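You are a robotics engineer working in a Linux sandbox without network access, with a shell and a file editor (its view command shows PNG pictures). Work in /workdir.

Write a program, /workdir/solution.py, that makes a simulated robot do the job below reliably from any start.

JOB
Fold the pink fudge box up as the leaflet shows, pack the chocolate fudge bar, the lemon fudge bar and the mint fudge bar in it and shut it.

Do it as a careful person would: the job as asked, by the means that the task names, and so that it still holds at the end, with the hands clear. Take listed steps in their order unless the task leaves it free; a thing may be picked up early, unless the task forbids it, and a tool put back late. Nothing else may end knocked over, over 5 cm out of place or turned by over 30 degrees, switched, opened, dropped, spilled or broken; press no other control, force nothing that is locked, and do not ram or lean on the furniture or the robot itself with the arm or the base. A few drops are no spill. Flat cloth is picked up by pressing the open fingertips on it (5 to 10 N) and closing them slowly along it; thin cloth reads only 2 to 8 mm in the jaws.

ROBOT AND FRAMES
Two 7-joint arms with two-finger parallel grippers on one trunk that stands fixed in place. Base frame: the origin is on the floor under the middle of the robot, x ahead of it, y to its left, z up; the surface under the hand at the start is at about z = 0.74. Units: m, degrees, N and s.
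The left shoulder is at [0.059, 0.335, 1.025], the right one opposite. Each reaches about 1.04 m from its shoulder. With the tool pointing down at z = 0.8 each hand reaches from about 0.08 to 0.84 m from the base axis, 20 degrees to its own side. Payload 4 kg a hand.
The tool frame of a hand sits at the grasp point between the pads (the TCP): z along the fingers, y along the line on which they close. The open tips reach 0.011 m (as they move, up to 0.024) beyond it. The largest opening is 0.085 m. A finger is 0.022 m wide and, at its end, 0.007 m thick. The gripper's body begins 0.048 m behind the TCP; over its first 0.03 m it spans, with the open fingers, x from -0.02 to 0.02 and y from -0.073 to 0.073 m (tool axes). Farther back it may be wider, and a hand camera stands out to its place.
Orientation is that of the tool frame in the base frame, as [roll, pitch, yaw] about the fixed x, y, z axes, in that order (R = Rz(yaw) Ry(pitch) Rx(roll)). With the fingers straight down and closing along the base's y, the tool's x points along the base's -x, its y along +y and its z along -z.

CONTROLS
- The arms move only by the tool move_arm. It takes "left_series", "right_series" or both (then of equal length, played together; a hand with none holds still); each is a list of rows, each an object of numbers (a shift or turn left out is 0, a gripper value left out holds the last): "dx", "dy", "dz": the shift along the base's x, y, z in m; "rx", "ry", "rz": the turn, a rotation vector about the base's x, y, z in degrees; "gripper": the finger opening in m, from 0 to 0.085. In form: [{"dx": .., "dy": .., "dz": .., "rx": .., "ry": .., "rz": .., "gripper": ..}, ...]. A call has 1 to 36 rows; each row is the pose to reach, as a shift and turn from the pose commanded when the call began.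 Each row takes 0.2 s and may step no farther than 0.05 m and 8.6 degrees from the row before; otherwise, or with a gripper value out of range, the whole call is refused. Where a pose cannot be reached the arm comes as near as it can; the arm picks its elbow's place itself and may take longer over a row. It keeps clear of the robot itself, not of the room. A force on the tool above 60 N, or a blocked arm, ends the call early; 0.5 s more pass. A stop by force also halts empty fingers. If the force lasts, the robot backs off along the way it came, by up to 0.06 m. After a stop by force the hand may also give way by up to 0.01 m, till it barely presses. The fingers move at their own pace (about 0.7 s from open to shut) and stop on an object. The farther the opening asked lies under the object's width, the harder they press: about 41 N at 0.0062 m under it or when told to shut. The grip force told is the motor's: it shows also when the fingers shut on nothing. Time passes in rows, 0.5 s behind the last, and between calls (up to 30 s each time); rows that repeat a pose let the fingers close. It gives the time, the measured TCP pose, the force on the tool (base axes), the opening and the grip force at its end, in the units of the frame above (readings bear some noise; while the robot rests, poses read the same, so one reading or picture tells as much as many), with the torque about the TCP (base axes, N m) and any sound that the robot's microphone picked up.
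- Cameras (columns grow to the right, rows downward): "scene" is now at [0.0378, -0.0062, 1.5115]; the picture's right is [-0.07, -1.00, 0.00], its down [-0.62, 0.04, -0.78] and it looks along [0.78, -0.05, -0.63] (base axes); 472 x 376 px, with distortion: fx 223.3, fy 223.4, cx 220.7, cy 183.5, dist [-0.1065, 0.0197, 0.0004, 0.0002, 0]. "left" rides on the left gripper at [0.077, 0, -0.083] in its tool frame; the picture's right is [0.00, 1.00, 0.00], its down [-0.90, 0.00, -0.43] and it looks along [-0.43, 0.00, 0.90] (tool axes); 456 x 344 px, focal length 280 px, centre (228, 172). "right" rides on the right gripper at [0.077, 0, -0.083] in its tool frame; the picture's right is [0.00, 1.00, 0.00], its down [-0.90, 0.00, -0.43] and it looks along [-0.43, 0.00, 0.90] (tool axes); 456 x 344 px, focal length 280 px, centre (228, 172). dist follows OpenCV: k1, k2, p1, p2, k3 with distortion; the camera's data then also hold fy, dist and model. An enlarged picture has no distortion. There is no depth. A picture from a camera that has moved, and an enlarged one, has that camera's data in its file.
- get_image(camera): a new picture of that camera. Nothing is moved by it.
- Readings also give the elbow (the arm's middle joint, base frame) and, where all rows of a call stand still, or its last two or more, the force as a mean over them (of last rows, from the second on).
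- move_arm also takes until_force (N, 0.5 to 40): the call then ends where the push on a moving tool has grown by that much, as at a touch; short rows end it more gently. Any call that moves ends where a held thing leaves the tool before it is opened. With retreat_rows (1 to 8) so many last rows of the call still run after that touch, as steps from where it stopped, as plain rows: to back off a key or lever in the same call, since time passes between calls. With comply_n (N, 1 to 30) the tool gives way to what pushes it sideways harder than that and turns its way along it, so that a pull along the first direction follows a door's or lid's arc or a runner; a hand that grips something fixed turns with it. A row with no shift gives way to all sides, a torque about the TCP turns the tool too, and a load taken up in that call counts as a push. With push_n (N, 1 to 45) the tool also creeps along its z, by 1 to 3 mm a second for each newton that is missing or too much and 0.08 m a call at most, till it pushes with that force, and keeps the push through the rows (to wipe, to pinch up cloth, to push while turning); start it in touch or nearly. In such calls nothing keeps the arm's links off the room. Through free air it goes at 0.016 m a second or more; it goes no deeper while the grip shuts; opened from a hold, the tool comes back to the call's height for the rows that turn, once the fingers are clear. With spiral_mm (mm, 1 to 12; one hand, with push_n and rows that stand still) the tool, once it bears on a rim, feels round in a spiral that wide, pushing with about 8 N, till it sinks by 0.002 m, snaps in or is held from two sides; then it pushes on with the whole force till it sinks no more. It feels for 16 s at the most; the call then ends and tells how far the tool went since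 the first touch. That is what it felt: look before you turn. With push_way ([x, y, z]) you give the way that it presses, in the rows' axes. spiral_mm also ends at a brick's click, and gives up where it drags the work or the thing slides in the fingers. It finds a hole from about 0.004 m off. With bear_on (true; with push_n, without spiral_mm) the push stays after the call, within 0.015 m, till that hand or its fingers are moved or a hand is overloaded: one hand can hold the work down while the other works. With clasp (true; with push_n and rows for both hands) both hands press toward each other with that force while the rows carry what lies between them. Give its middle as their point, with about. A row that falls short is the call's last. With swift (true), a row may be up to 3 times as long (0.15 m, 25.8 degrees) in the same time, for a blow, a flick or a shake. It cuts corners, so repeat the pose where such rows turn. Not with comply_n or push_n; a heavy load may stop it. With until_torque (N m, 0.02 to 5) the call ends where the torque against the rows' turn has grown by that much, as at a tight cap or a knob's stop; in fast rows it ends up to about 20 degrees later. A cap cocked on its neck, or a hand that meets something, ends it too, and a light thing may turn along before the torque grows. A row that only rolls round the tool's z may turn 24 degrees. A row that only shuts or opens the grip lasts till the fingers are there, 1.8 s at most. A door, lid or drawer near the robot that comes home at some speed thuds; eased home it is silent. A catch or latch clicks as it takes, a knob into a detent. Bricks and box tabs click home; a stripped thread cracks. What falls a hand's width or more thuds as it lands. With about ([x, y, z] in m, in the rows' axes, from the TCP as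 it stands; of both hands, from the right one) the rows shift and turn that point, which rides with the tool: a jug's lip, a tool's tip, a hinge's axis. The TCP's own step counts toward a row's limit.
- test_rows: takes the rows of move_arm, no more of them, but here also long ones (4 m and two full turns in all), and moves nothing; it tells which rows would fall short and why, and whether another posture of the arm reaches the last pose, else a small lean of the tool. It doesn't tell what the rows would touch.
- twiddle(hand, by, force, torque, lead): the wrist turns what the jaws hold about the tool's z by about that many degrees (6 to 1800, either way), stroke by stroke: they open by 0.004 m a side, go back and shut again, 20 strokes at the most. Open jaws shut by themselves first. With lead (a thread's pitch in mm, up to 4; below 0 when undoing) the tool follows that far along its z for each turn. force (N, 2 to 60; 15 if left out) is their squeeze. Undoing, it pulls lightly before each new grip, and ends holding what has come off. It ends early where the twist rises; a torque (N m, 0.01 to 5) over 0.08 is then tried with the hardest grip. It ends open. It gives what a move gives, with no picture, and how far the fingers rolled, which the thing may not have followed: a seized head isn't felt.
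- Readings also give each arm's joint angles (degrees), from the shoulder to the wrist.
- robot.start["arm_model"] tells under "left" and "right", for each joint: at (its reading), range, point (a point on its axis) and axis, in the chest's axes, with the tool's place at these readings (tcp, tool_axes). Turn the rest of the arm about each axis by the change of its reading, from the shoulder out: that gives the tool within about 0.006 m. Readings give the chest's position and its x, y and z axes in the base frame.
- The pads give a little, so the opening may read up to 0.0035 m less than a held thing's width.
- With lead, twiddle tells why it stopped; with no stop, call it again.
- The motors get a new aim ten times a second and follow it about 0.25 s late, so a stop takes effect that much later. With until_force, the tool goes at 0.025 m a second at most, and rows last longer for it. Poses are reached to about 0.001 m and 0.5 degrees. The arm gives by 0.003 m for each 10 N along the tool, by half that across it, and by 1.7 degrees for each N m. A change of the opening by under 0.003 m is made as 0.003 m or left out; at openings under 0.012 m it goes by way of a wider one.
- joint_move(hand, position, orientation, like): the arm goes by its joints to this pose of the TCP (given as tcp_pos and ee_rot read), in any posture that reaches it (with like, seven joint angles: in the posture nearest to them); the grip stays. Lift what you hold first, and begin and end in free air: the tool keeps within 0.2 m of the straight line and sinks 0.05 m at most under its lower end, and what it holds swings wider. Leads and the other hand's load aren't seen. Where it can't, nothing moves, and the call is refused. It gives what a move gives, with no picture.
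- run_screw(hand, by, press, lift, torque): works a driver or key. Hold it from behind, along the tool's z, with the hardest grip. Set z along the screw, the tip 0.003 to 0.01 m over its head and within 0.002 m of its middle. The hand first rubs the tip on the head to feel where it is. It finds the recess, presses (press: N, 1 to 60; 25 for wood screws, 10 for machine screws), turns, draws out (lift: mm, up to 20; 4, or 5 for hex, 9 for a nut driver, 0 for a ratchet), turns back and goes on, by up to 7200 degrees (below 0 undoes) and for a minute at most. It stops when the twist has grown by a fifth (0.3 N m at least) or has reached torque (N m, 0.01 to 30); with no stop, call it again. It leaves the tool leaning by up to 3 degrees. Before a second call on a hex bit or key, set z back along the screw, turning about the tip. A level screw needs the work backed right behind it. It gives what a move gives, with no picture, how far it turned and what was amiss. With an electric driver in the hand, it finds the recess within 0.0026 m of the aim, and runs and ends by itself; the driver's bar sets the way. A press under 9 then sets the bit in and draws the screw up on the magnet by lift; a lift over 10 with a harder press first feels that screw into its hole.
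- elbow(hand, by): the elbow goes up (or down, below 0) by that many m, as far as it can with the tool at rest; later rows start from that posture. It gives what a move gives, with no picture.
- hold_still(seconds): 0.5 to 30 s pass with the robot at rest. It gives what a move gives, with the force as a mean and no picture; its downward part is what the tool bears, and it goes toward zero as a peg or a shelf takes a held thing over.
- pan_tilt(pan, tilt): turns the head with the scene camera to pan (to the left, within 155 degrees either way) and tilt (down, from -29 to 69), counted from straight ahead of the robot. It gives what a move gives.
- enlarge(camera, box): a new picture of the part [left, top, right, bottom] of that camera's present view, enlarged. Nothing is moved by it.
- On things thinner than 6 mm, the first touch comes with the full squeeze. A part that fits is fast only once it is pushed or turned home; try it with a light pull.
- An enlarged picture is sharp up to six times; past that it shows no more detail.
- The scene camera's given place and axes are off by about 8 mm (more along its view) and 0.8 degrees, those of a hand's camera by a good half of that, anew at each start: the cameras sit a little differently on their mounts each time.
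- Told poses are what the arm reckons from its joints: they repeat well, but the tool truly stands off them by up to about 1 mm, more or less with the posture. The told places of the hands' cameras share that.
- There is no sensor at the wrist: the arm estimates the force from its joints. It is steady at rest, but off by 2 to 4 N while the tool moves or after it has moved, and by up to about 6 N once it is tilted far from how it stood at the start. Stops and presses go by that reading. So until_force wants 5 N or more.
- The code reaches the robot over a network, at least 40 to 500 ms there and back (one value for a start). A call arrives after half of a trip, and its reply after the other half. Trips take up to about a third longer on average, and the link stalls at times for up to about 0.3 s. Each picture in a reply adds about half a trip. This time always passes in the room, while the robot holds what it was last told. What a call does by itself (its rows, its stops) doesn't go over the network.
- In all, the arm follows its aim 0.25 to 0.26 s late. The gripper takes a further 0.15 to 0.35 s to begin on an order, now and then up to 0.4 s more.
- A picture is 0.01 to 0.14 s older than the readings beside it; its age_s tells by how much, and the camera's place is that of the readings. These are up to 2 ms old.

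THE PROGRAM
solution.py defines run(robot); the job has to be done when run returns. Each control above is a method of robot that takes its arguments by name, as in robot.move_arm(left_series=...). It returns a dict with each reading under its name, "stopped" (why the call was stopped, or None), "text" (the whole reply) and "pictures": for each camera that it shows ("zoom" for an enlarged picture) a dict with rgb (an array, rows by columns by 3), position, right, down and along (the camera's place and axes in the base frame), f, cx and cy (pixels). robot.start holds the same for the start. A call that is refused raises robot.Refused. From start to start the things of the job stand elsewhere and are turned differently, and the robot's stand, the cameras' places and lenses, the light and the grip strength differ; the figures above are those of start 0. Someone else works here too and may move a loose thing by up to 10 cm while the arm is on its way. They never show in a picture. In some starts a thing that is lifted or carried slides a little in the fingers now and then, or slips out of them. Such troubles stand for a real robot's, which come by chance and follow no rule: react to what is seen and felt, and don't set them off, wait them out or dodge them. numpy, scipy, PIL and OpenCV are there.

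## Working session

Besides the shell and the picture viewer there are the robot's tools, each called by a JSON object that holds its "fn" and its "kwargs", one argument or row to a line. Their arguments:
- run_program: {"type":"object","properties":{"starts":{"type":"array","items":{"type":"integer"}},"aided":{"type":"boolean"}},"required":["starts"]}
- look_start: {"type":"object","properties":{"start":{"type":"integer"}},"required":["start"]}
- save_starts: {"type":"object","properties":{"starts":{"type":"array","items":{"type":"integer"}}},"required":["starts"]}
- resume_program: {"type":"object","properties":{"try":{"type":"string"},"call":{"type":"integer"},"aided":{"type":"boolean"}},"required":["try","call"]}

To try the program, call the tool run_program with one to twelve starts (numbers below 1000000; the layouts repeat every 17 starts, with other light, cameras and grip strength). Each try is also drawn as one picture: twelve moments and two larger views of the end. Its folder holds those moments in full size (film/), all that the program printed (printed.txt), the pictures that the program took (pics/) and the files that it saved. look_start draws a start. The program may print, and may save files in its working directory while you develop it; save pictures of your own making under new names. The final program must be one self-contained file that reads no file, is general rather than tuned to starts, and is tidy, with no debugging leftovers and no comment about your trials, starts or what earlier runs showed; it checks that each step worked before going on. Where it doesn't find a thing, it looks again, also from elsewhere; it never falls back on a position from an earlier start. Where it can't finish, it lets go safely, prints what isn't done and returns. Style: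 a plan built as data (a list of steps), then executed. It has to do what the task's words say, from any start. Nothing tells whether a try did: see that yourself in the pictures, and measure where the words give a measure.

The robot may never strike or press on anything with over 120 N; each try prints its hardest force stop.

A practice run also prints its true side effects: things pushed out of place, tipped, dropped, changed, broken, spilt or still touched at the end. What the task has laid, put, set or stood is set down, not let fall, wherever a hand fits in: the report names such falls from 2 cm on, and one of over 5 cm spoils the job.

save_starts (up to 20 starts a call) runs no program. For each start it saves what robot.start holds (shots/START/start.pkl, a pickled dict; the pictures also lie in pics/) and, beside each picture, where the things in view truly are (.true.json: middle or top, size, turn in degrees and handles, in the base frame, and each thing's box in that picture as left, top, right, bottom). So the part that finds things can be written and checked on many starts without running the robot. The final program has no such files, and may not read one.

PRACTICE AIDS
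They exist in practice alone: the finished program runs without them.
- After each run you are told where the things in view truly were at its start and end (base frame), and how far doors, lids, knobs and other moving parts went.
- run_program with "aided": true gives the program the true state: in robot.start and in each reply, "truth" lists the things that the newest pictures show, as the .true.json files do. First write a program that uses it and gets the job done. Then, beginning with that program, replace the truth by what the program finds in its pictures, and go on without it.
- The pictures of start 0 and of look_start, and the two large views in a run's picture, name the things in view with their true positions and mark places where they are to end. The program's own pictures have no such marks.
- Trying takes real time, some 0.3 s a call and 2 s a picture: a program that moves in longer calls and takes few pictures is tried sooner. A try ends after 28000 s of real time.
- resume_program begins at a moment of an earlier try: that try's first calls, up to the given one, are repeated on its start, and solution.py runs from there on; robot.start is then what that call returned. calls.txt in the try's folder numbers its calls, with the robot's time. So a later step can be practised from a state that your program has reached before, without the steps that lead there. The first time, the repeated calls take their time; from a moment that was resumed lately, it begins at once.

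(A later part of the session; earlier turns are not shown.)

{"fn": "run_program", "kwargs": {
  "starts": [200,201,202,203,204,205,206,207,208,209,210,211],
  "aided": false
}}

```text
start 200: the program ran to its end; ended at 953 s after 368 calls; force stops 0; side effects: none; picture: runs/074_start200/film.png
truly, at the start (base frame, m): pink fudge box middle [0.631, 0.049, 0.741], turned -177.0 degrees; chocolate fudge bar middle [0.851, 0.258, 0.753], turned -70.0 degrees; pink fudge box inside top [0.631, 0.047, 0.743], turned -177.0 degrees; lemon fudge bar middle [0.852, 0.029, 0.753], turned 103.0 degrees; mint fudge bar middle [0.85, -0.125, 0.753], turned -90.0 degrees; pink fudge box right lid wing middle [0.545, -0.178, 0.741], turned to 0.0 degrees (shut 90.0, open 0.0); cake pillar middle [0.58, -0.395, 0.767], turned -90.0 degrees; pink fudge box lid middle [0.641, -0.17, 0.741], turned to 0.0 degrees (shut 90.0, open 0.0); pink fudge box right back ear middle [0.53, -0.068, 0.741], turned to 0.0 degrees (shut 90.0, open 0.0); pink fudge box lid flap middle [0.646, -0.272, 0.741], turned to 0.0 degrees (shut 90.0, open 0.0); cake pillar middle [0.648, -0.395, 0.767], turned -90.0 degrees; pink fudge box right front ear middle [0.519, 0.157, 0.741], turned to -0.0 degrees (shut 90.0, open 0.0); pink fudge box back wall middle [0.636, -0.063, 0.741], turned to -0.0 degrees (shut 90.0, open 0.0); cake pillar middle [0.58, -0.457, 0.767], turned -90.0 degrees; pink fudge box inner wall middle [0.623, 0.219, 0.741], turned to -0.0 degrees (shut 90.0, open 0.0); pink fudge box wall top middle [0.625, 0.19, 0.741], turned to -0.0 degrees (shut 90.0, open 0.0)
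truly, at the end (base frame, m): pink fudge box middle [0.603, 0.053, 0.741], turned -180.0 degrees; pink fudge box inside top [0.603, 0.051, 0.743], turned -180.0 degrees; small cake tier middle [0.59, -0.535, 0.764], turned -90.0 degrees; cake pillar middle [0.58, -0.457, 0.767], turned -90.0 degrees; cake pillar middle [0.58, -0.395, 0.767], turned -90.0 degrees; cake pillar middle [0.648, -0.457, 0.767], turned -90.0 degrees; cake pillar middle [0.648, -0.395, 0.767], turned -90.0 degrees; letter r tile middle [0.728, 0.55, 0.753], turned -86.0 degrees; letter o tile middle [0.728, 0.493, 0.753], turned -81.0 degrees; medium cake tier middle [0.78, -0.47, 0.782], turned -70.0 degrees; letter p tile middle [0.793, 0.55, 0.753], turned -97.0 degrees; embosser rail middle [0.748, 0.755, 0.761], turned -90.0 degrees; letter t tile middle [0.793, 0.493, 0.753], turned -81.0 degrees; letter g tile middle [0.638, 0.875, 0.753], turned -90.0 degrees
truly, parts that move: pink fudge box right lid wing turns from 90 (shut) to 0 (open) degrees: 0 at the start, 0 to 159.1 on the way, 92.9 at the end; pink fudge box lid turns from 90 (shut) to 0 (open) degrees: 0 at the start, -1.1 to 93.4 on the way, 93.4 at the end; pink fudge box right back ear turns from 90 (shut) to 0 (open) degrees: 0 at the start, -25.7 to 148.1 on the way, 89.4 at the end; pink fudge box lid flap turns from 90 (shut) to 0 (open) degrees: 0 at the start, 0 to 106 on the way, 86.4 at the end; pink fudge box right front ear turns from 90 (shut) to 0 (open) degrees: -0 at the start, -25.8 to 150.2 on the way, 89.6 at the end; pink fudge box back wall turns from 90 (shut) to 0 (open) degrees: -0 at the start, -1.9 to 88.9 on the way, 87.6 at the end; pink fudge box inner wall turns from 90 (shut) to 0 (open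) degrees: -0 at the start, -0.6 to 110 on the way, 88.2 at the end; pink fudge box wall top turns from 90 (shut) to 0 (open) degrees: -0 at the start, -0.1 to 98 on the way, 91 at the end
The box is folded, packed and shut.

start 201: the program ran to its end; ended at 956 s after 410 calls; force stops 0; side effects: none; picture: runs/074_start201/film.png
truly, at the start (base frame, m): pink fudge box middle [0.611, 0.097, 0.741], turned 148.0 degrees; chocolate fudge bar middle [0.802, 0.295, 0.753], turned -88.0 degrees; pink fudge box inside top [0.611, 0.096, 0.743], turned 148.0 degrees; lemon fudge bar middle [0.81, 0.09, 0.753], turned -90.0 degrees; mint fudge bar middle [0.801, -0.032, 0.753], turned -89.0 degrees; pink fudge box lid middle [0.496, -0.089, 0.741], turned to -0.0 degrees (shut 90.0, open 0.0); pink fudge box left lid wing middle [0.577, -0.143, 0.741], turned to 0.0 degrees (shut 90.0, open 0.0); pink fudge box back wall middle [0.552, 0.002, 0.741], turned to -0.0 degrees (shut 90.0, open 0.0); pink fudge box left back ear middle [0.644, -0.054, 0.741], turned to 0.0 degrees (shut 90.0, open 0.0); pink fudge box lid flap middle [0.442, -0.176, 0.741], turned to 0.0 degrees (shut 90.0, open 0.0); pink fudge box right lid wing middle [0.412, -0.041, 0.741], turned to 0.0 degrees (shut 90.0, open 0.0); pink fudge box right back ear middle [0.462, 0.058, 0.741], turned to 0.0 degrees (shut 90.0, open 0.0); cake pillar middle [0.53, -0.295, 0.767], turned -90.0 degrees; pink fudge box right front ear middle [0.58, 0.249, 0.741], turned to -0.0 degrees (shut 90.0, open 0.0); cake pillar middle [0.598, -0.295, 0.767], turned -90.0 degrees; pink fudge box left side middle [0.703, 0.041, 0.741], turned to -0.0 degrees (shut 90.0, open 0.0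)
truly, at the end (base frame, m): pink fudge box middle [0.555, 0.153, 0.741], turned 180.0 degrees; pink fudge box inside top [0.555, 0.152, 0.743], turned 180.0 degrees; mint fudge bar middle [0.555, 0.107, 0.756], turned 179.0 degrees; small cake tier middle [0.54, -0.435, 0.764], turned -90.0 degrees; letter o tile middle [0.678, 0.593, 0.753], turned -81.0 degrees; cake pillar middle [0.53, -0.357, 0.767], turned -90.0 degrees; letter r tile middle [0.678, 0.65, 0.753], turned -86.0 degrees; cake pillar middle [0.598, -0.357, 0.767], turned -90.0 degrees; letter t tile middle [0.743, 0.593, 0.753], turned -81.0 degrees; cake pillar middle [0.53, -0.295, 0.767], turned -90.0 degrees; letter p tile middle [0.743, 0.65, 0.753], turned -97.0 degrees; cake pillar middle [0.598, -0.295, 0.767], turned -90.0 degrees; medium cake tier middle [0.73, -0.37, 0.782], turned -70.0 degrees; pink fudge box wall top middle [0.555, 0.237, 0.792], turned to 91.2 degrees (shut 90.0, open 0.0); pink fudge box right front ear middle [0.503, 0.237, 0.767], turned to 89.6 degrees (shut 90.0, open 0.0); pink fudge box front wall middle [0.555, 0.24, 0.767], turned to 89.4 degrees (shut 90.0, open 0.0)
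truly, parts that move: pink fudge box lid turns from 90 (shut) to 0 (open) degrees: -0 at the start, -1.1 to 93.5 on the way, 93.5 at the end; pink fudge box left lid wing turns from 90 (shut) to 0 (open) degrees: 0 at the start, 0 to 159.7 on the way, 92.6 at the end; pink fudge box back wall turns from 90 (shut) to 0 (open) degrees: -0 at the start, -1.9 to 89.5 on the way, 87.6 at the end; pink fudge box left back ear turns from 90 (shut) to 0 (open) degrees: 0 at the start, -15.7 to 147.7 on the way, 89.4 at the end; pink fudge box lid flap turns from 90 (shut) to 0 (open) degrees: 0 at the start, 0 to 105 on the way, 86.3 at the end; pink fudge box right lid wing turns from 90 (shut) to 0 (open) degrees: 0 at the start, 0 to 159 on the way, 92.4 at the end; pink fudge box right back ear turns from 90 (shut) to 0 (open) degrees: 0 at the start, -26.1 to 150.8 on the way, 89.5 at the end; pink fudge box right front ear turns from 90 (shut) to 0 (open) degrees: -0 at the start, -26.1 to 149.7 on the way, 89.6 at the end
Could not turn the near back ear in: the near back ear stands at 2 degrees only.
The box is folded, packed and shut.

start 202: the program ran to its end; ended at 794 s after 350 calls; force stops 0; side effects: none; picture: runs/074_start202/film.png
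truly, at the start (base frame, m): pink fudge box middle [0.592, 0.148, 0.741], turned -179.0 degrees; chocolate fudge bar middle [0.743, 0.193, 0.753], turned -85.0 degrees; pink fudge box inside top [0.592, 0.146, 0.743], turned -179.0 degrees; lemon fudge bar middle [0.759, 0.045, 0.753], turned -90.0 degrees; mint fudge bar middle [0.729, -0.229, 0.753], turned -108.0 degrees; pink fudge box right front ear middle [0.482, 0.258, 0.741], turned to -0.0 degrees (shut 90.0, open 0.0); pink fudge box right lid wing middle [0.5, -0.077, 0.741], turned to 0.0 degrees (shut 90.0, open 0.0); pink fudge box wall top middle [0.588, 0.289, 0.741], turned to -0.0 degrees (shut 90.0, open 0.0); pink fudge box front wall middle [0.589, 0.26, 0.741], turned to -0.0 degrees (shut 90.0, open 0.0); pink fudge box inner wall middle [0.588, 0.318, 0.741], turned to -0.0 degrees (shut 90.0, open 0.0); pink fudge box right side middle [0.484, 0.146, 0.741], turned to -0.0 degrees (shut 90.0, open 0.0); pink fudge box lid flap middle [0.599, -0.173, 0.741], turned to 0.0 degrees (shut 90.0, open 0.0); pink fudge box lid middle [0.597, -0.071, 0.741], turned to 0.0 degrees (shut 90.0, open 0.0); pink fudge box right back ear middle [0.487, 0.034, 0.741], turned to 0.0 degrees (shut 90.0, open 0.0); cake pillar middle [0.48, -0.345, 0.767], turned -90.0 degrees; cake pillar middle [0.548, -0.345, 0.767], turned -90.0 degrees
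truly, at the end (base frame, m): pink fudge box middle [0.5, 0.151, 0.741], turned -180.0 degrees; chocolate fudge bar middle [0.503, 0.202, 0.756], turned 179.0 degrees; pink fudge box inside top [0.5, 0.149, 0.743], turned -180.0 degrees; lemon fudge bar middle [0.504, 0.155, 0.756], turned 0.0 degrees; mint fudge bar middle [0.498, 0.104, 0.756], turned 180.0 degrees; small cake tier middle [0.49, -0.485, 0.764], turned -90.0 degrees; cake pillar middle [0.48, -0.407, 0.767], turned -90.0 degrees; letter r tile middle [0.628, 0.6, 0.753], turned -86.0 degrees; letter o tile middle [0.628, 0.543, 0.753], turned -81.0 degrees; cake pillar middle [0.548, -0.407, 0.767], turned -90.0 degrees; cake pillar middle [0.48, -0.345, 0.767], turned -90.0 degrees; letter p tile middle [0.693, 0.6, 0.753], turned -97.0 degrees; letter t tile middle [0.693, 0.543, 0.753], turned -81.0 degrees; cake pillar middle [0.548, -0.345, 0.767], turned -90.0 degrees; medium cake tier middle [0.68, -0.42, 0.782], turned -70.0 degrees; embosser rail middle [0.648, 0.805, 0.761], turned -90.0 degrees
truly, parts that move: pink fudge box right front ear turns from 90 (shut) to 0 (open) degrees: -0 at the start, -32.6 to 150.4 on the way, 89.6 at the end; pink fudge box right lid wing turns from 90 (shut) to 0 (open) degrees: 0 at the start, 0 to 159 on the way, 92.3 at the end; pink fudge box wall top turns from 90 (shut) to 0 (open) degrees: -0 at the start, -0 to 98 on the way, 93.9 at the end; pink fudge box front wall turns from 90 (shut) to 0 (open) degrees: -0 at the start, -0 to 90.5 on the way, 89.5 at the end; pink fudge box inner wall turns from 90 (shut) to 0 (open) degrees: -0 at the start, -0.3 to 103.7 on the way, 85.3 at the end; pink fudge box right side turns from 90 (shut) to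 0 (open) degrees: -0 at the start, -0 to 147.9 on the way, 90 at the end; pink fudge box lid flap turns from 90 (shut) to 0 (open) degrees: 0 at the start, 0 to 103.6 on the way, 85.8 at the end; pink fudge box lid turns from 90 (shut) to 0 (open) degrees: 0 at the start, -1 to 93.9 on the way, 93.9 at the end
The box is folded, packed and shut.

start 203: the program ran to its end; ended at 793 s after 367 calls; force stops 0; side effects: none; picture: runs/074_start203/film.png
truly, at the start (base frame, m): pink fudge box middle [0.571, -0.003, 0.741], turned 173.0 degrees; chocolate fudge bar middle [0.808, 0.162, 0.753], turned -80.0 degrees; pink fudge box inside top [0.571, -0.005, 0.743], turned 173.0 degrees; lemon fudge bar middle [0.806, 0.006, 0.753], turned -93.0 degrees; mint fudge bar middle [0.805, -0.129, 0.753], turned -101.0 degrees; pink fudge box right back ear middle [0.45, -0.1, 0.741], turned to 0.0 degrees (shut 90.0, open 0.0); pink fudge box right front ear middle [0.48, 0.122, 0.741], turned to -0.0 degrees (shut 90.0, open 0.0); pink fudge box right lid wing middle [0.446, -0.211, 0.741], turned to 0.0 degrees (shut 90.0, open 0.0); pink fudge box inner wall middle [0.593, 0.165, 0.741], turned to -0.0 degrees (shut 90.0, open 0.0); pink fudge box wall top middle [0.589, 0.137, 0.741], turned to -0.0 degrees (shut 90.0, open 0.0); pink fudge box front wall middle [0.586, 0.108, 0.741], turned to -0.0 degrees (shut 90.0, open 0.0); pink fudge box back wall middle [0.557, -0.114, 0.741], turned to -0.0 degrees (shut 90.0, open 0.0); pink fudge box lid middle [0.543, -0.22, 0.741], turned to 0.0 degrees (shut 90.0, open 0.0); pink fudge box right side middle [0.465, 0.011, 0.741], turned to -0.0 degrees (shut 90.0, open 0.0); pink fudge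 box lid flap middle [0.529, -0.322, 0.741], turned to 0.0 degrees (shut 90.0, open 0.0); pink fudge box left front ear middle [0.692, 0.095, 0.741], turned to -0.0 degrees (shut 90.0, open 0.0)
truly, at the end (base frame, m): pink fudge box middle [0.552, 0.077, 0.741], turned -180.0 degrees; chocolate fudge bar middle [0.553, 0.129, 0.756], turned 179.0 degrees; pink fudge box inside top [0.552, 0.076, 0.743], turned -180.0 degrees; lemon fudge bar middle [0.552, 0.082, 0.756], turned 179.0 degrees; mint fudge bar middle [0.553, 0.031, 0.756], turned -179.0 degrees; small cake tier middle [0.54, -0.535, 0.764], turned -90.0 degrees; cake pillar middle [0.53, -0.457, 0.767], turned -90.0 degrees; cake pillar middle [0.598, -0.457, 0.767], turned -90.0 degrees; cake pillar middle [0.53, -0.395, 0.767], turned -90.0 degrees; cake pillar middle [0.598, -0.395, 0.767], turned -90.0 degrees; letter r tile middle [0.678, 0.55, 0.753], turned -86.0 degrees; letter o tile middle [0.678, 0.493, 0.753], turned -81.0 degrees; medium cake tier middle [0.73, -0.47, 0.782], turned -70.0 degrees; letter p tile middle [0.743, 0.55, 0.753], turned -97.0 degrees; letter t tile middle [0.743, 0.493, 0.753], turned -81.0 degrees; embosser rail middle [0.698, 0.755, 0.761], turned -90.0 degrees
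truly, parts that move: pink fudge box right back ear turns from 90 (shut) to 0 (open) degrees: 0 at the start, -26.1 to 150 on the way, 89.4 at the end; pink fudge box right front ear turns from 90 (shut) to 0 (open) degrees: -0 at the start, -26.1 to 151.5 on the way, 89.6 at the end; pink fudge box right lid wing turns from 90 (shut) to 0 (open) degrees: 0 at the start, 0 to 159.1 on the way, 92.3 at the end; pink fudge box inner wall turns from 90 (shut) to 0 (open) degrees: -0 at the start, -0.7 to 109.5 on the way, 87.7 at the end; pink fudge box wall top turns from 90 (shut) to 0 (open) degrees: -0 at the start, -0.2 to 98.1 on the way, 91.5 at the end; pink fudge box front wall turns from 90 (shut) to 0 (open) degrees: -0 at the start, -0 to 90.6 on the way, 89.4 at the end; pink fudge box back wall turns from 90 (shut) to 0 (open) degrees: -0 at the start, -2.1 to 90 on the way, 87.6 at the end; pink fudge box lid turns from 90 (shut) to 0 (open) degrees: 0 at the start, -1.1 to 93.2 on the way, 93.2 at the end
The box is folded, packed and shut.

start 204: the program ran to its end; ended at 868 s after 372 calls; force stops 0; side effects: none; picture: runs/074_start204/film.png
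truly, at the start (base frame, m): pink fudge box middle [0.633, 0.13, 0.741], turned 179.0 degrees; chocolate fudge bar middle [0.792, 0.218, 0.753], turned -78.0 degrees; pink fudge box inside top [0.633, 0.128, 0.743], turned 179.0 degrees; lemon fudge bar middle [0.806, 0.066, 0.753], turned -89.0 degrees; mint fudge bar middle [0.816, -0.294, 0.753], turned 15.0 degrees; pink fudge box right front ear middle [0.528, 0.245, 0.741], turned to -0.0 degrees (shut 90.0, open 0.0); pink fudge box right side middle [0.525, 0.132, 0.741], turned to -0.0 degrees (shut 90.0, open 0.0); pink fudge box right lid wing middle [0.531, -0.09, 0.741], turned to 0.0 degrees (shut 90.0, open 0.0); pink fudge box front wall middle [0.635, 0.242, 0.741], turned to -0.0 degrees (shut 90.0, open 0.0); pink fudge box wall top middle [0.636, 0.271, 0.741], turned to -0.0 degrees (shut 90.0, open 0.0); pink fudge box lid middle [0.628, -0.089, 0.741], turned to 0.0 degrees (shut 90.0, open 0.0); pink fudge box lid flap middle [0.626, -0.192, 0.741], turned to 0.0 degrees (shut 90.0, open 0.0); pink fudge box inner wall middle [0.636, 0.3, 0.741], turned to -0.0 degrees (shut 90.0, open 0.0); pink fudge box right back ear middle [0.523, 0.021, 0.741], turned to 0.0 degrees (shut 90.0, open 0.0); pink fudge box back wall middle [0.63, 0.018, 0.741], turned to -0.0 degrees (shut 90.0, open 0.0); pink fudge box left lid wing middle [0.725, -0.095, 0.741], turned to 0.0 degrees (shut 90.0, open 0.0)
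truly, at the end (base frame, m): pink fudge box middle [0.555, 0.131, 0.741], turned 180.0 degrees; pink fudge box inside top [0.555, 0.129, 0.743], turned 180.0 degrees; lemon fudge bar middle [0.557, 0.136, 0.756], turned -1.0 degrees; mint fudge bar middle [0.563, 0.083, 0.756], turned 0.0 degrees; small cake tier middle [0.54, -0.535, 0.764], turned -90.0 degrees; cake pillar middle [0.53, -0.457, 0.767], turned -90.0 degrees; cake pillar middle [0.598, -0.457, 0.767], turned -90.0 degrees; cake pillar middle [0.53, -0.395, 0.767], turned -90.0 degrees; cake pillar middle [0.598, -0.395, 0.767], turned -90.0 degrees; letter r tile middle [0.678, 0.55, 0.753], turned -86.0 degrees; letter o tile middle [0.678, 0.493, 0.753], turned -81.0 degrees; medium cake tier middle [0.73, -0.47, 0.782], turned -70.0 degrees; letter p tile middle [0.743, 0.55, 0.753], turned -97.0 degrees; letter t tile middle [0.743, 0.493, 0.753], turned -81.0 degrees; embosser rail middle [0.698, 0.755, 0.761], turned -90.0 degrees; letter g tile middle [0.588, 0.875, 0.753], turned -90.0 degrees
truly, parts that move: pink fudge box right front ear turns from 90 (shut) to 0 (open) degrees: -0 at the start, -27.9 to 147.9 on the way, 89.6 at the end; pink fudge box right side turns from 90 (shut) to 0 (open) degrees: -0 at the start, -0 to 146.7 on the way, 89.7 at the end; pink fudge box right lid wing turns from 90 (shut) to 0 (open) degrees: 0 at the start, 0 to 158.7 on the way, 92.5 at the end; pink fudge box front wall turns from 90 (shut) to 0 (open) degrees: -0 at the start, -0 to 90.6 on the way, 89.5 at the end; pink fudge box wall top turns from 90 (shut) to 0 (open) degrees: -0 at the start, -0.1 to 98 on the way, 92.5 at the end; pink fudge box lid turns from 90 (shut) to 0 (open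) degrees: 0 at the start, -1.1 to 92.9 on the way, 92.9 at the end; pink fudge box lid flap turns from 90 (shut) to 0 (open) degrees: 0 at the start, 0 to 105 on the way, 86.8 at the end; pink fudge box inner wall turns from 90 (shut) to 0 (open) degrees: -0 at the start, -0.7 to 110 on the way, 86.7 at the end
The box is folded, packed and shut.

start 205: the program ran to its end; ended at 875 s after 340 calls; force stops 0; side effects: none; picture: runs/074_start205/film.png
truly, at the start (base frame, m): pink fudge box middle [0.518, 0.077, 0.741], turned 168.0 degrees; chocolate fudge bar middle [0.742, 0.264, 0.753], turned -86.0 degrees; pink fudge box inside top [0.518, 0.075, 0.743], turned 168.0 degrees; lemon fudge bar middle [0.748, 0.075, 0.753], turned -96.0 degrees; mint fudge bar middle [0.74, -0.176, 0.753], turned 96.0 degrees; pink fudge box left lid wing middle [0.565, -0.162, 0.741], turned to 0.0 degrees (shut 90.0, open 0.0); pink fudge box lid middle [0.471, -0.138, 0.741], turned to -0.0 degrees (shut 90.0, open 0.0); pink fudge box lid flap middle [0.449, -0.238, 0.741], turned to 0.0 degrees (shut 90.0, open 0.0); pink fudge box right front ear middle [0.438, 0.209, 0.741], turned to -0.0 degrees (shut 90.0, open 0.0); pink fudge box wall top middle [0.548, 0.214, 0.741], turned to -0.0 degrees (shut 90.0, open 0.0); pink fudge box inner wall middle [0.555, 0.242, 0.741], turned to -0.0 degrees (shut 90.0, open 0.0); pink fudge box front wall middle [0.542, 0.186, 0.741], turned to -0.0 degrees (shut 90.0, open 0.0); cake pillar middle [0.48, -0.345, 0.767], turned -90.0 degrees; cake pillar middle [0.548, -0.345, 0.767], turned -90.0 degrees; pink fudge box right lid wing middle [0.376, -0.12, 0.741], turned to 0.0 degrees (shut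 90.0, open 0.0); pink fudge box back wall middle [0.494, -0.033, 0.741], turned to -0.0 degrees (shut 90.0, open 0.0)
truly, at the end (base frame, m): pink fudge box middle [0.499, 0.087, 0.741], turned -180.0 degrees; pink fudge box inside top [0.499, 0.085, 0.743], turned -180.0 degrees; lemon fudge bar middle [0.5, 0.092, 0.756], turned -1.0 degrees; mint fudge bar middle [0.498, 0.041, 0.756], turned 0.0 degrees; small cake tier middle [0.49, -0.485, 0.764], turned -90.0 degrees; cake pillar middle [0.48, -0.407, 0.767], turned -90.0 degrees; letter r tile middle [0.628, 0.6, 0.753], turned -86.0 degrees; letter o tile middle [0.628, 0.543, 0.753], turned -81.0 degrees; cake pillar middle [0.548, -0.407, 0.767], turned -90.0 degrees; cake pillar middle [0.48, -0.345, 0.767], turned -90.0 degrees; letter p tile middle [0.693, 0.6, 0.753], turned -97.0 degrees; letter t tile middle [0.693, 0.543, 0.753], turned -81.0 degrees; cake pillar middle [0.548, -0.345, 0.767], turned -90.0 degrees; medium cake tier middle [0.68, -0.42, 0.782], turned -70.0 degrees; embosser rail middle [0.648, 0.805, 0.761], turned -90.0 degrees; brass thumb nut middle [0.758, 0.59, 0.749], turned 90.0 degrees
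truly, parts that move: pink fudge box left lid wing turns from 90 (shut) to 0 (open) degrees: 0 at the start, 0 to 161.2 on the way, 94.1 at the end; pink fudge box lid turns from 90 (shut) to 0 (open) degrees: -0 at the start, -1.1 to 93.2 on the way, 93.2 at the end; pink fudge box lid flap turns from 90 (shut) to 0 (open) degrees: 0 at the start, 0 to 105.5 on the way, 86.5 at the end; pink fudge box right front ear turns from 90 (shut) to 0 (open) degrees: -0 at the start, -27.5 to 149.3 on the way, 89.6 at the end; pink fudge box wall top turns from 90 (shut) to 0 (open) degrees: -0 at the start, -0.1 to 97.3 on the way, 93.4 at the end; pink fudge box inner wall turns from 90 (shut) to 0 (open) degrees: -0 at the start, -0 to 109.9 on the way, 85.8 at the end; pink fudge box front wall turns from 90 (shut) to 0 (open) degrees: -0 at the start, -0 to 90.6 on the way, 89.5 at the end; pink fudge box right lid wing turns from 90 (shut) to 0 (open) degrees: 0 at the start, 0 to 159.8 on the way, 93.3 at the end
The box is folded, packed and shut.

start 206: the program ran to its end; ended at 846 s after 404 calls; force stops 0; side effects: none; picture: runs/074_start206/film.png
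truly, at the start (base frame, m): pink fudge box middle [0.589, -0.007, 0.741], turned 155.0 degrees; chocolate fudge bar middle [0.795, 0.188, 0.753], turned -78.0 degrees; pink fudge box inside top [0.588, -0.008, 0.743], turned 155.0 degrees; lemon fudge bar middle [0.813, -0.007, 0.753], turned -88.0 degrees; mint fudge bar middle [0.794, -0.137, 0.753], turned -71.0 degrees; pink fudge box right front ear middle [0.54, 0.141, 0.741], turned to -0.0 degrees (shut 90.0, open 0.0); pink fudge box right side middle [0.492, 0.039, 0.741], turned to -0.0 degrees (shut 90.0, open 0.0); pink fudge box wall top middle [0.649, 0.121, 0.741], turned to -0.0 degrees (shut 90.0, open 0.0); pink fudge box front wall middle [0.637, 0.095, 0.741], turned to -0.0 degrees (shut 90.0, open 0.0); pink fudge box inner wall middle [0.662, 0.147, 0.741], turned to -0.0 degrees (shut 90.0, open 0.0); pink fudge box lid middle [0.495, -0.205, 0.741], turned to -0.0 degrees (shut 90.0, open 0.0); pink fudge box lid flap middle [0.451, -0.297, 0.741], turned to 0.0 degrees (shut 90.0, open 0.0); pink fudge box left lid wing middle [0.581, -0.249, 0.741], turned to 0.0 degrees (shut 90.0, open 0.0); pink fudge box right lid wing middle [0.406, -0.166, 0.741], turned to 0.0 degrees (shut 90.0, open 0.0); cake pillar middle [0.53, -0.395, 0.767], turned -90.0 degrees; pink fudge box back wall middle [0.54, -0.108, 0.741], turned to -0.0 degrees (shut 90.0, open 0.0)
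truly, at the end (base frame, m): pink fudge box middle [0.552, 0.126, 0.741], turned 179.0 degrees; chocolate fudge bar middle [0.549, 0.178, 0.756], turned -3.0 degrees; pink fudge box inside top [0.552, 0.125, 0.743], turned 179.0 degrees; lemon fudge bar middle [0.55, 0.131, 0.756], turned -1.0 degrees; mint fudge bar middle [0.55, 0.079, 0.756], turned 179.0 degrees; small cake tier middle [0.54, -0.535, 0.764], turned -90.0 degrees; cake pillar middle [0.53, -0.457, 0.767], turned -90.0 degrees; cake pillar middle [0.598, -0.457, 0.767], turned -90.0 degrees; cake pillar middle [0.53, -0.395, 0.767], turned -90.0 degrees; cake pillar middle [0.598, -0.395, 0.767], turned -90.0 degrees; letter r tile middle [0.678, 0.55, 0.753], turned -86.0 degrees; letter o tile middle [0.678, 0.493, 0.753], turned -81.0 degrees; medium cake tier middle [0.73, -0.47, 0.782], turned -70.0 degrees; letter p tile middle [0.743, 0.55, 0.753], turned -97.0 degrees; letter t tile middle [0.743, 0.493, 0.753], turned -81.0 degrees; embosser rail middle [0.698, 0.755, 0.761], turned -90.0 degrees
truly, parts that move: pink fudge box right front ear turns from 90 (shut) to 0 (open) degrees: -0 at the start, -26.2 to 151.4 on the way, 89.6 at the end; pink fudge box right side turns from 90 (shut) to 0 (open) degrees: -0 at the start, -0 to 145.6 on the way, 89.6 at the end; pink fudge box wall top turns from 90 (shut) to 0 (open) degrees: -0 at the start, -0.7 to 98 on the way, 93.5 at the end; pink fudge box front wall turns from 90 (shut) to 0 (open) degrees: -0 at the start, -0 to 90.7 on the way, 89.5 at the end; pink fudge box inner wall turns from 90 (shut) to 0 (open) degrees: -0 at the start, -1 to 109.5 on the way, 85.6 at the end; pink fudge box lid turns from 90 (shut) to 0 (open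) degrees: -0 at the start, -1.1 to 93.3 on the way, 93.3 at the end; pink fudge box lid flap turns from 90 (shut) to 0 (open) degrees: 0 at the start, 0 to 106.9 on the way, 86.4 at the end; pink fudge box left lid wing turns from 90 (shut) to 0 (open) degrees: 0 at the start, 0 to 158.8 on the way, 91.8 at the end
Could not fold the front wall up: what the fingers held slipped out.
Could not pack the mint fudge bar: what the fingers held slipped out.
The box is folded, packed and shut.

start 207: the program ran to its end; ended at 774 s after 350 calls; force stops 0; side effects: none; picture: runs/074_start207/film.png
truly, at the start (base frame, m): pink fudge box middle [0.539, 0.253, 0.741], turned -179.0 degrees; chocolate fudge bar middle [0.695, 0.277, 0.753], turned -85.0 degrees; pink fudge box inside top [0.539, 0.252, 0.743], turned -179.0 degrees; lemon fudge bar middle [0.696, 0.121, 0.753], turned -95.0 degrees; mint fudge bar middle [0.695, -0.029, 0.753], turned -90.0 degrees; pink fudge box inner wall middle [0.535, 0.423, 0.741], turned to -0.0 degrees (shut 90.0, open 0.0); pink fudge box wall top middle [0.536, 0.394, 0.741], turned to -0.0 degrees (shut 90.0, open 0.0); pink fudge box right front ear middle [0.429, 0.363, 0.741], turned to -0.0 degrees (shut 90.0, open 0.0); pink fudge box front wall middle [0.536, 0.366, 0.741], turned to -0.0 degrees (shut 90.0, open 0.0); pink fudge box lid flap middle [0.547, -0.068, 0.741], turned to 0.0 degrees (shut 90.0, open 0.0); cake pillar middle [0.43, -0.245, 0.767], turned -90.0 degrees; cake pillar middle [0.498, -0.245, 0.767], turned -90.0 degrees; pink fudge box right lid wing middle [0.448, 0.028, 0.741], turned to 0.0 degrees (shut 90.0, open 0.0); pink fudge box left front ear middle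 [0.643, 0.368, 0.741], turned to -0.0 degrees (shut 90.0, open 0.0); pink fudge box right side middle [0.432, 0.251, 0.741], turned to -0.0 degrees (shut 90.0, open 0.0); pink fudge box lid middle [0.545, 0.034, 0.741], turned to 0.0 degrees (shut 90.0, open 0.0)
truly, at the end (base frame, m): pink fudge box middle [0.448, 0.238, 0.741], turned -180.0 degrees; chocolate fudge bar middle [0.448, 0.293, 0.756], turned 179.0 degrees; pink fudge box inside top [0.448, 0.237, 0.743], turned -180.0 degrees; lemon fudge bar middle [0.448, 0.245, 0.756], turned 180.0 degrees; mint fudge bar middle [0.449, 0.193, 0.756], turned -180.0 degrees; letter o tile middle [0.578, 0.643, 0.753], turned -81.0 degrees; letter r tile middle [0.578, 0.7, 0.753], turned -86.0 degrees; small cake tier middle [0.44, -0.385, 0.764], turned -90.0 degrees; letter t tile middle [0.643, 0.643, 0.753], turned -81.0 degrees; letter p tile middle [0.643, 0.7, 0.753], turned -97.0 degrees; pink fudge box wall top middle [0.448, 0.322, 0.792], turned to 94.2 degrees (shut 90.0, open 0.0); pink fudge box front wall middle [0.448, 0.325, 0.767], turned to 89.5 degrees (shut 90.0, open 0.0); pink fudge box left front ear middle [0.501, 0.322, 0.767], turned to 89.6 degrees (shut 90.0, open 0.0); pink fudge box inner wall middle [0.448, 0.318, 0.767], turned to 85.0 degrees (shut 90.0, open 0.0); pink fudge box lid flap middle [0.448, 0.314, 0.769], turned to 86.5 degrees (shut 90.0, open 0.0); pink fudge box right front ear middle [0.396, 0.322, 0.767], turned to 89.6 degrees (shut 90.0, open 0.0)
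truly, parts that move: pink fudge box inner wall turns from 90 (shut) to 0 (open) degrees: -0 at the start, -0 to 110 on the way, 85 at the end; pink fudge box wall top turns from 90 (shut) to 0 (open) degrees: -0 at the start, -0 to 98.1 on the way, 94.2 at the end; pink fudge box right front ear turns from 90 (shut) to 0 (open) degrees: -0 at the start, -26.6 to 148.2 on the way, 89.6 at the end; pink fudge box front wall turns from 90 (shut) to 0 (open) degrees: -0 at the start, -0 to 90.6 on the way, 89.5 at the end; pink fudge box lid flap turns from 90 (shut) to 0 (open) degrees: 0 at the start, 0 to 105.3 on the way, 86.5 at the end; pink fudge box right lid wing turns from 90 (shut) to 0 (open) degrees: 0 at the start, 0 to 157.4 on the way, 91.6 at the end; pink fudge box left front ear turns from 90 (shut) to 0 (open) degrees: -0 at the start, -18.9 to 145.7 on the way, 89.6 at the end; pink fudge box right side turns from 90 (shut) to 0 (open) degrees: -0 at the start, -0 to 145.8 on the way, 89.9 at the end
The box is folded, packed and shut.

start 208: the program ran to its end; ended at 847 s after 380 calls; force stops 0; side effects: none; picture: runs/074_start208/film.png
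truly, at the start (base frame, m): pink fudge box middle [0.607, 0.24, 0.741], turned 165.0 degrees; chocolate fudge bar middle [0.816, 0.256, 0.753], turned -87.0 degrees; pink fudge box inside top [0.606, 0.238, 0.743], turned 165.0 degrees; lemon fudge bar middle [0.809, 0.105, 0.753], turned -101.0 degrees; mint fudge bar middle [0.799, -0.139, 0.753], turned 103.0 degrees; pink fudge box right front ear middle [0.532, 0.376, 0.741], turned to -0.0 degrees (shut 90.0, open 0.0); pink fudge box inner wall middle [0.65, 0.404, 0.741], turned to 0.0 degrees (shut 90.0, open 0.0); pink fudge box wall top middle [0.643, 0.377, 0.741], turned to -0.0 degrees (shut 90.0, open 0.0); pink fudge box front wall middle [0.636, 0.349, 0.741], turned to -0.0 degrees (shut 90.0, open 0.0); pink fudge box right side middle [0.503, 0.268, 0.741], turned to -0.0 degrees (shut 90.0, open 0.0); letter o tile middle [0.678, 0.593, 0.753], turned -81.0 degrees; pink fudge box right lid wing middle [0.456, 0.05, 0.741], turned to 0.0 degrees (shut 90.0, open 0.0); letter r tile middle [0.678, 0.65, 0.753], turned -86.0 degrees; pink fudge box lid flap middle [0.524, -0.071, 0.741], turned to 0.0 degrees (shut 90.0, open 0.0); letter t tile middle [0.743, 0.593, 0.753], turned -81.0 degrees; pink fudge box left front ear middle [0.739, 0.321, 0.741], turned to -0.0 degrees (shut 90.0, open 0.0)
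truly, at the end (base frame, m): pink fudge box middle [0.552, 0.185, 0.741], turned 180.0 degrees; pink fudge box inside top [0.552, 0.183, 0.743], turned 180.0 degrees; lemon fudge bar middle [0.553, 0.191, 0.756], turned 179.0 degrees; mint fudge bar middle [0.547, 0.14, 0.756], turned -1.0 degrees; small cake tier middle [0.54, -0.435, 0.764], turned -90.0 degrees; letter o tile middle [0.678, 0.593, 0.753], turned -81.0 degrees; cake pillar middle [0.53, -0.357, 0.767], turned -90.0 degrees; letter r tile middle [0.678, 0.65, 0.753], turned -86.0 degrees; cake pillar middle [0.598, -0.357, 0.767], turned -90.0 degrees; letter t tile middle [0.743, 0.593, 0.753], turned -81.0 degrees; cake pillar middle [0.53, -0.295, 0.767], turned -90.0 degrees; letter p tile middle [0.743, 0.65, 0.753], turned -97.0 degrees; pink fudge box wall top middle [0.552, 0.269, 0.792], turned to 94.0 degrees (shut 90.0, open 0.0); cake pillar middle [0.598, -0.295, 0.767], turned -90.0 degrees; pink fudge box right front ear middle [0.5, 0.269, 0.767], turned to 89.6 degrees (shut 90.0, open 0.0); pink fudge box front wall middle [0.552, 0.272, 0.767], turned to 89.5 degrees (shut 90.0, open 0.0)
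truly, parts that move: pink fudge box right front ear turns from 90 (shut) to 0 (open) degrees: -0 at the start, -27.9 to 148.6 on the way, 89.6 at the end; pink fudge box inner wall turns from 90 (shut) to 0 (open) degrees: 0 at the start, -0.4 to 103.2 on the way, 85.2 at the end; pink fudge box wall top turns from 90 (shut) to 0 (open) degrees: -0 at the start, -0 to 98.1 on the way, 94 at the end; pink fudge box front wall turns from 90 (shut) to 0 (open) degrees: -0 at the start, -0.1 to 90.6 on the way, 89.5 at the end; pink fudge box right side turns from 90 (shut) to 0 (open) degrees: -0 at the start, -0 to 146.7 on the way, 89.8 at the end; pink fudge box right lid wing turns from 90 (shut) to 0 (open) degrees: 0 at the start, 0 to 158 on the way, 91.9 at the end; pink fudge box lid flap turns from 90 (shut) to 0 (open) degrees: 0 at the start, 0 to 105.8 on the way, 86.4 at the end; pink fudge box left front ear turns from 90 (shut) to 0 (open) degrees: -0 at the start, -17.5 to 148.1 on the way, 89.6 at the end
The box is folded, packed and shut.

start 209: the program ran to its end; ended at 756 s after 341 calls; force stops 0; side effects: none; picture: runs/074_start209/film.png
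truly, at the start (base frame, m): pink fudge box middle [0.54, 0.046, 0.741], turned -162.0 degrees; chocolate fudge bar middle [0.755, 0.138, 0.753], turned -97.0 degrees; pink fudge box inside top [0.541, 0.044, 0.743], turned -162.0 degrees; lemon fudge bar middle [0.778, -0.236, 0.753], turned -156.0 degrees; mint fudge bar middle [0.74, -0.098, 0.753], turned -76.0 degrees; pink fudge box inner wall middle [0.489, 0.208, 0.741], turned to -0.0 degrees (shut 90.0, open 0.0); pink fudge box wall top middle [0.498, 0.18, 0.741], turned to -0.0 degrees (shut 90.0, open 0.0); pink fudge box front wall middle [0.506, 0.153, 0.741], turned to -0.0 degrees (shut 90.0, open 0.0); pink fudge box left front ear middle [0.608, 0.186, 0.741], turned to -0.0 degrees (shut 90.0, open 0.0); pink fudge box right front ear middle [0.404, 0.121, 0.741], turned to -0.0 degrees (shut 90.0, open 0.0); cake pillar middle [0.48, -0.345, 0.767], turned -90.0 degrees; cake pillar middle [0.548, -0.345, 0.767], turned -90.0 degrees; pink fudge box right lid wing middle [0.516, -0.196, 0.741], turned to 0.0 degrees (shut 90.0, open 0.0); cake pillar middle [0.48, -0.407, 0.767], turned -90.0 degrees; cake pillar middle [0.548, -0.407, 0.767], turned -90.0 degrees; pink fudge box lid middle [0.607, -0.163, 0.741], turned to 0.0 degrees (shut 90.0, open 0.0)
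truly, at the end (base frame, m): pink fudge box middle [0.5, 0.099, 0.741], turned -179.0 degrees; chocolate fudge bar middle [0.501, 0.149, 0.756], turned 179.0 degrees; pink fudge box inside top [0.5, 0.097, 0.743], turned -179.0 degrees; mint fudge bar middle [0.5, 0.052, 0.756], turned -179.0 degrees; small cake tier middle [0.49, -0.485, 0.764], turned -90.0 degrees; cake pillar middle [0.48, -0.407, 0.767], turned -90.0 degrees; letter r tile middle [0.628, 0.6, 0.753], turned -86.0 degrees; letter o tile middle [0.628, 0.543, 0.753], turned -81.0 degrees; cake pillar middle [0.548, -0.407, 0.767], turned -90.0 degrees; cake pillar middle [0.48, -0.345, 0.767], turned -90.0 degrees; letter p tile middle [0.693, 0.6, 0.753], turned -97.0 degrees; letter t tile middle [0.693, 0.543, 0.753], turned -81.0 degrees; cake pillar middle [0.548, -0.345, 0.767], turned -90.0 degrees; medium cake tier middle [0.68, -0.42, 0.782], turned -70.0 degrees; embosser rail middle [0.648, 0.805, 0.761], turned -90.0 degrees; brass thumb nut middle [0.758, 0.59, 0.749], turned 90.0 degrees
truly, parts that move: pink fudge box inner wall turns from 90 (shut) to 0 (open) degrees: -0 at the start, -0.9 to 109.7 on the way, 85.5 at the end; pink fudge box wall top turns from 90 (shut) to 0 (open) degrees: -0 at the start, -0.5 to 97.4 on the way, 93.7 at the end; pink fudge box front wall turns from 90 (shut) to 0 (open) degrees: -0 at the start, -0 to 90.6 on the way, 89.5 at the end; pink fudge box left front ear turns from 90 (shut) to 0 (open) degrees: -0 at the start, -20.5 to 147.4 on the way, 89.6 at the end; pink fudge box right front ear turns from 90 (shut) to 0 (open) degrees: -0 at the start, -25.3 to 149.3 on the way, 89.6 at the end; pink fudge box right lid wing turns from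 90 (shut) to 0 (open) degrees: 0 at the start, 0 to 159.4 on the way, 92.6 at the end; pink fudge box lid turns from 90 (shut) to 0 (open) degrees: 0 at the start, -1.1 to 93.1 on the way, 93.1 at the end; pink fudge box lid flap turns from 90 (shut) to 0 (open) degrees: 0 at the start, 0 to 105.3 on the way, 86.6 at the end
The box is folded, packed and shut.

start 210: the program ran to its end; ended at 766 s after 337 calls; force stops 0; side effects: none; picture: runs/074_start210/film.png
truly, at the start (base frame, m): pink fudge box middle [0.537, 0.161, 0.741], turned 3.0 degrees; chocolate fudge bar middle [0.744, 0.292, 0.753], turned -84.0 degrees; pink fudge box inside top [0.537, 0.163, 0.743], turned 3.0 degrees; lemon fudge bar middle [0.767, 0.14, 0.753], turned -90.0 degrees; mint fudge bar middle [0.665, -0.16, 0.753], turned -151.0 degrees; pink fudge box inner wall middle [0.546, -0.008, 0.741], turned to 0.0 degrees (shut 90.0, open 0.0); pink fudge box wall top middle [0.544, 0.02, 0.741], turned to 0.0 degrees (shut 90.0, open 0.0); cake pillar middle [0.548, -0.295, 0.767], turned -90.0 degrees; cake pillar middle [0.48, -0.295, 0.767], turned -90.0 degrees; pink fudge box front wall middle [0.543, 0.049, 0.741], turned to -0.0 degrees (shut 90.0, open 0.0); pink fudge box left front ear middle [0.436, 0.043, 0.741], turned to -0.0 degrees (shut 90.0, open 0.0); pink fudge box right front ear middle [0.65, 0.055, 0.741], turned to -0.0 degrees (shut 90.0, open 0.0); cake pillar middle [0.548, -0.357, 0.767], turned -90.0 degrees; pink fudge box lid middle [0.525, 0.38, 0.741], turned to 0.0 degrees (shut 90.0, open 0.0); cake pillar middle [0.48, -0.357, 0.767], turned -90.0 degrees; pink fudge box left lid wing middle [0.428, 0.378,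 0.741], turned to 0.0 degrees (shut 90.0, open 0.0)
truly, at the end (base frame, m): pink fudge box middle [0.503, 0.162, 0.741], turned 0.0 degrees; chocolate fudge bar middle [0.508, 0.11, 0.756], turned -179.0 degrees; pink fudge box inside top [0.503, 0.164, 0.743], turned 0.0 degrees; lemon fudge bar middle [0.506, 0.157, 0.756], turned -180.0 degrees; small cake tier middle [0.49, -0.435, 0.764], turned -90.0 degrees; letter o tile middle [0.628, 0.593, 0.753], turned -81.0 degrees; letter r tile middle [0.628, 0.65, 0.753], turned -86.0 degrees; cake pillar middle [0.48, -0.357, 0.767], turned -90.0 degrees; cake pillar middle [0.548, -0.357, 0.767], turned -90.0 degrees; letter t tile middle [0.693, 0.593, 0.753], turned -81.0 degrees; letter p tile middle [0.693, 0.65, 0.753], turned -97.0 degrees; cake pillar middle [0.48, -0.295, 0.767], turned -90.0 degrees; cake pillar middle [0.548, -0.295, 0.767], turned -90.0 degrees; medium cake tier middle [0.68, -0.37, 0.782], turned -70.0 degrees; brass thumb nut middle [0.758, 0.64, 0.749], turned 90.0 degrees; pink fudge box back wall middle [0.503, 0.25, 0.767], turned to 87.6 degrees (shut 90.0, open 0.0)
truly, parts that move: pink fudge box inner wall turns from 90 (shut) to 0 (open) degrees: 0 at the start, -1 to 107.2 on the way, 89.5 at the end; pink fudge box wall top turns from 90 (shut) to 0 (open) degrees: 0 at the start, -0.8 to 96.8 on the way, 89.7 at the end; pink fudge box front wall turns from 90 (shut) to 0 (open) degrees: -0 at the start, -0.1 to 90.6 on the way, 89.4 at the end; pink fudge box left front ear turns from 90 (shut) to 0 (open) degrees: -0 at the start, -29.1 to 147.2 on the way, 89.6 at the end; pink fudge box right front ear turns from 90 (shut) to 0 (open) degrees: -0 at the start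, -19.9 to 148.9 on the way, 89.6 at the end; pink fudge box lid turns from 90 (shut) to 0 (open) degrees: 0 at the start, -1.4 to 93.3 on the way, 93.3 at the end; pink fudge box left lid wing turns from 90 (shut) to 0 (open) degrees: 0 at the start, 0 to 160.2 on the way, 93.3 at the end; pink fudge box lid flap turns from 90 (shut) to 0 (open) degrees: -0 at the start, -0 to 107.3 on the way, 86.5 at the end
The box is folded, packed and shut.

start 211: the program ran to its end; ended at 845 s after 347 calls; force stops 0; side effects: none; picture: runs/074_start211/film.png
truly, at the start (base frame, m): pink fudge box middle [0.537, 0.165, 0.741], turned 21.0 degrees; chocolate fudge bar middle [0.73, 0.133, 0.753], turned 130.0 degrees; pink fudge box inside top [0.536, 0.166, 0.743], turned 21.0 degrees; lemon fudge bar middle [0.725, -0.094, 0.753], turned 83.0 degrees; mint fudge bar middle [0.598, -0.132, 0.753], turned 103.0 degrees; pink fudge box back wall middle [0.498, 0.27, 0.741], turned to 0.0 degrees (shut 90.0, open 0.0); pink fudge box left back ear middle [0.398, 0.232, 0.741], turned to 0.0 degrees (shut 90.0, open 0.0); pink fudge box lid middle [0.46, 0.37, 0.741], turned to 0.0 degrees (shut 90.0, open 0.0); pink fudge box left lid wing middle [0.368, 0.339, 0.741], turned to 0.0 degrees (shut 90.0, open 0.0); pink fudge box right back ear middle [0.598, 0.307, 0.741], turned to 0.0 degrees (shut 90.0, open 0.0); pink fudge box left front ear middle [0.477, 0.022, 0.741], turned to -0.0 degrees (shut 90.0, open 0.0); pink fudge box left side middle [0.437, 0.127, 0.741], turned to -0.0 degrees (shut 90.0, open 0.0); pink fudge box right lid wing middle [0.549, 0.407, 0.741], turned to 0.0 degrees (shut 90.0, open 0.0); pink fudge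 box right side middle [0.637, 0.202, 0.741], turned to -0.0 degrees (shut 90.0, open 0.0); pink fudge box inner wall middle [0.597, 0.006, 0.741], turned to 0.0 degrees (shut 90.0, open 0.0); pink fudge box lid flap middle [0.424, 0.466, 0.741], turned to -0.0 degrees (shut 90.0, open 0.0)
truly, at the end (base frame, m): pink fudge box middle [0.5, 0.179, 0.741], turned 1.0 degrees; chocolate fudge bar middle [0.507, 0.126, 0.756], turned -178.0 degrees; pink fudge box inside top [0.5, 0.181, 0.743], turned 1.0 degrees; lemon fudge bar middle [0.498, 0.174, 0.756], turned 1.0 degrees; small cake tier middle [0.49, -0.485, 0.764], turned -90.0 degrees; cake pillar middle [0.48, -0.407, 0.767], turned -90.0 degrees; letter r tile middle [0.628, 0.6, 0.753], turned -86.0 degrees; letter o tile middle [0.628, 0.543, 0.753], turned -81.0 degrees; cake pillar middle [0.548, -0.407, 0.767], turned -90.0 degrees; cake pillar middle [0.48, -0.345, 0.767], turned -90.0 degrees; letter p tile middle [0.693, 0.6, 0.753], turned -97.0 degrees; letter t tile middle [0.693, 0.543, 0.753], turned -81.0 degrees; cake pillar middle [0.548, -0.345, 0.767], turned -90.0 degrees; medium cake tier middle [0.68, -0.42, 0.782], turned -70.0 degrees; embosser rail middle [0.648, 0.805, 0.761], turned -90.0 degrees; brass thumb nut middle [0.758, 0.59, 0.749], turned 90.0 degrees
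truly, parts that move: pink fudge box back wall turns from 90 (shut) to 0 (open) degrees: 0 at the start, -2.1 to 89.8 on the way, 87.6 at the end; pink fudge box left back ear turns from 90 (shut) to 0 (open) degrees: 0 at the start, -27.9 to 152.6 on the way, 89.5 at the end; pink fudge box lid turns from 90 (shut) to 0 (open) degrees: 0 at the start, -1.7 to 93.4 on the way, 93.4 at the end; pink fudge box left lid wing turns from 90 (shut) to 0 (open) degrees: 0 at the start, 0 to 160.1 on the way, 93.4 at the end; pink fudge box right back ear turns from 90 (shut) to 0 (open) degrees: 0 at the start, -20.8 to 146.6 on the way, 89.5 at the end; pink fudge box left front ear turns from 90 (shut) to 0 (open) degrees: -0 at the start, -27.9 to 147.3 on the way, 89.6 at the end; pink fudge box left side turns from 90 (shut) to 0 (open) degrees: -0 at the start, -0 to 146.5 on the way, 89.7 at the end; pink fudge box right lid wing turns from 90 (shut) to 0 (open) degrees: 0 at the start, 0 to 158.7 on the way, 92.5 at the end
The box is folded, packed and shut.
```

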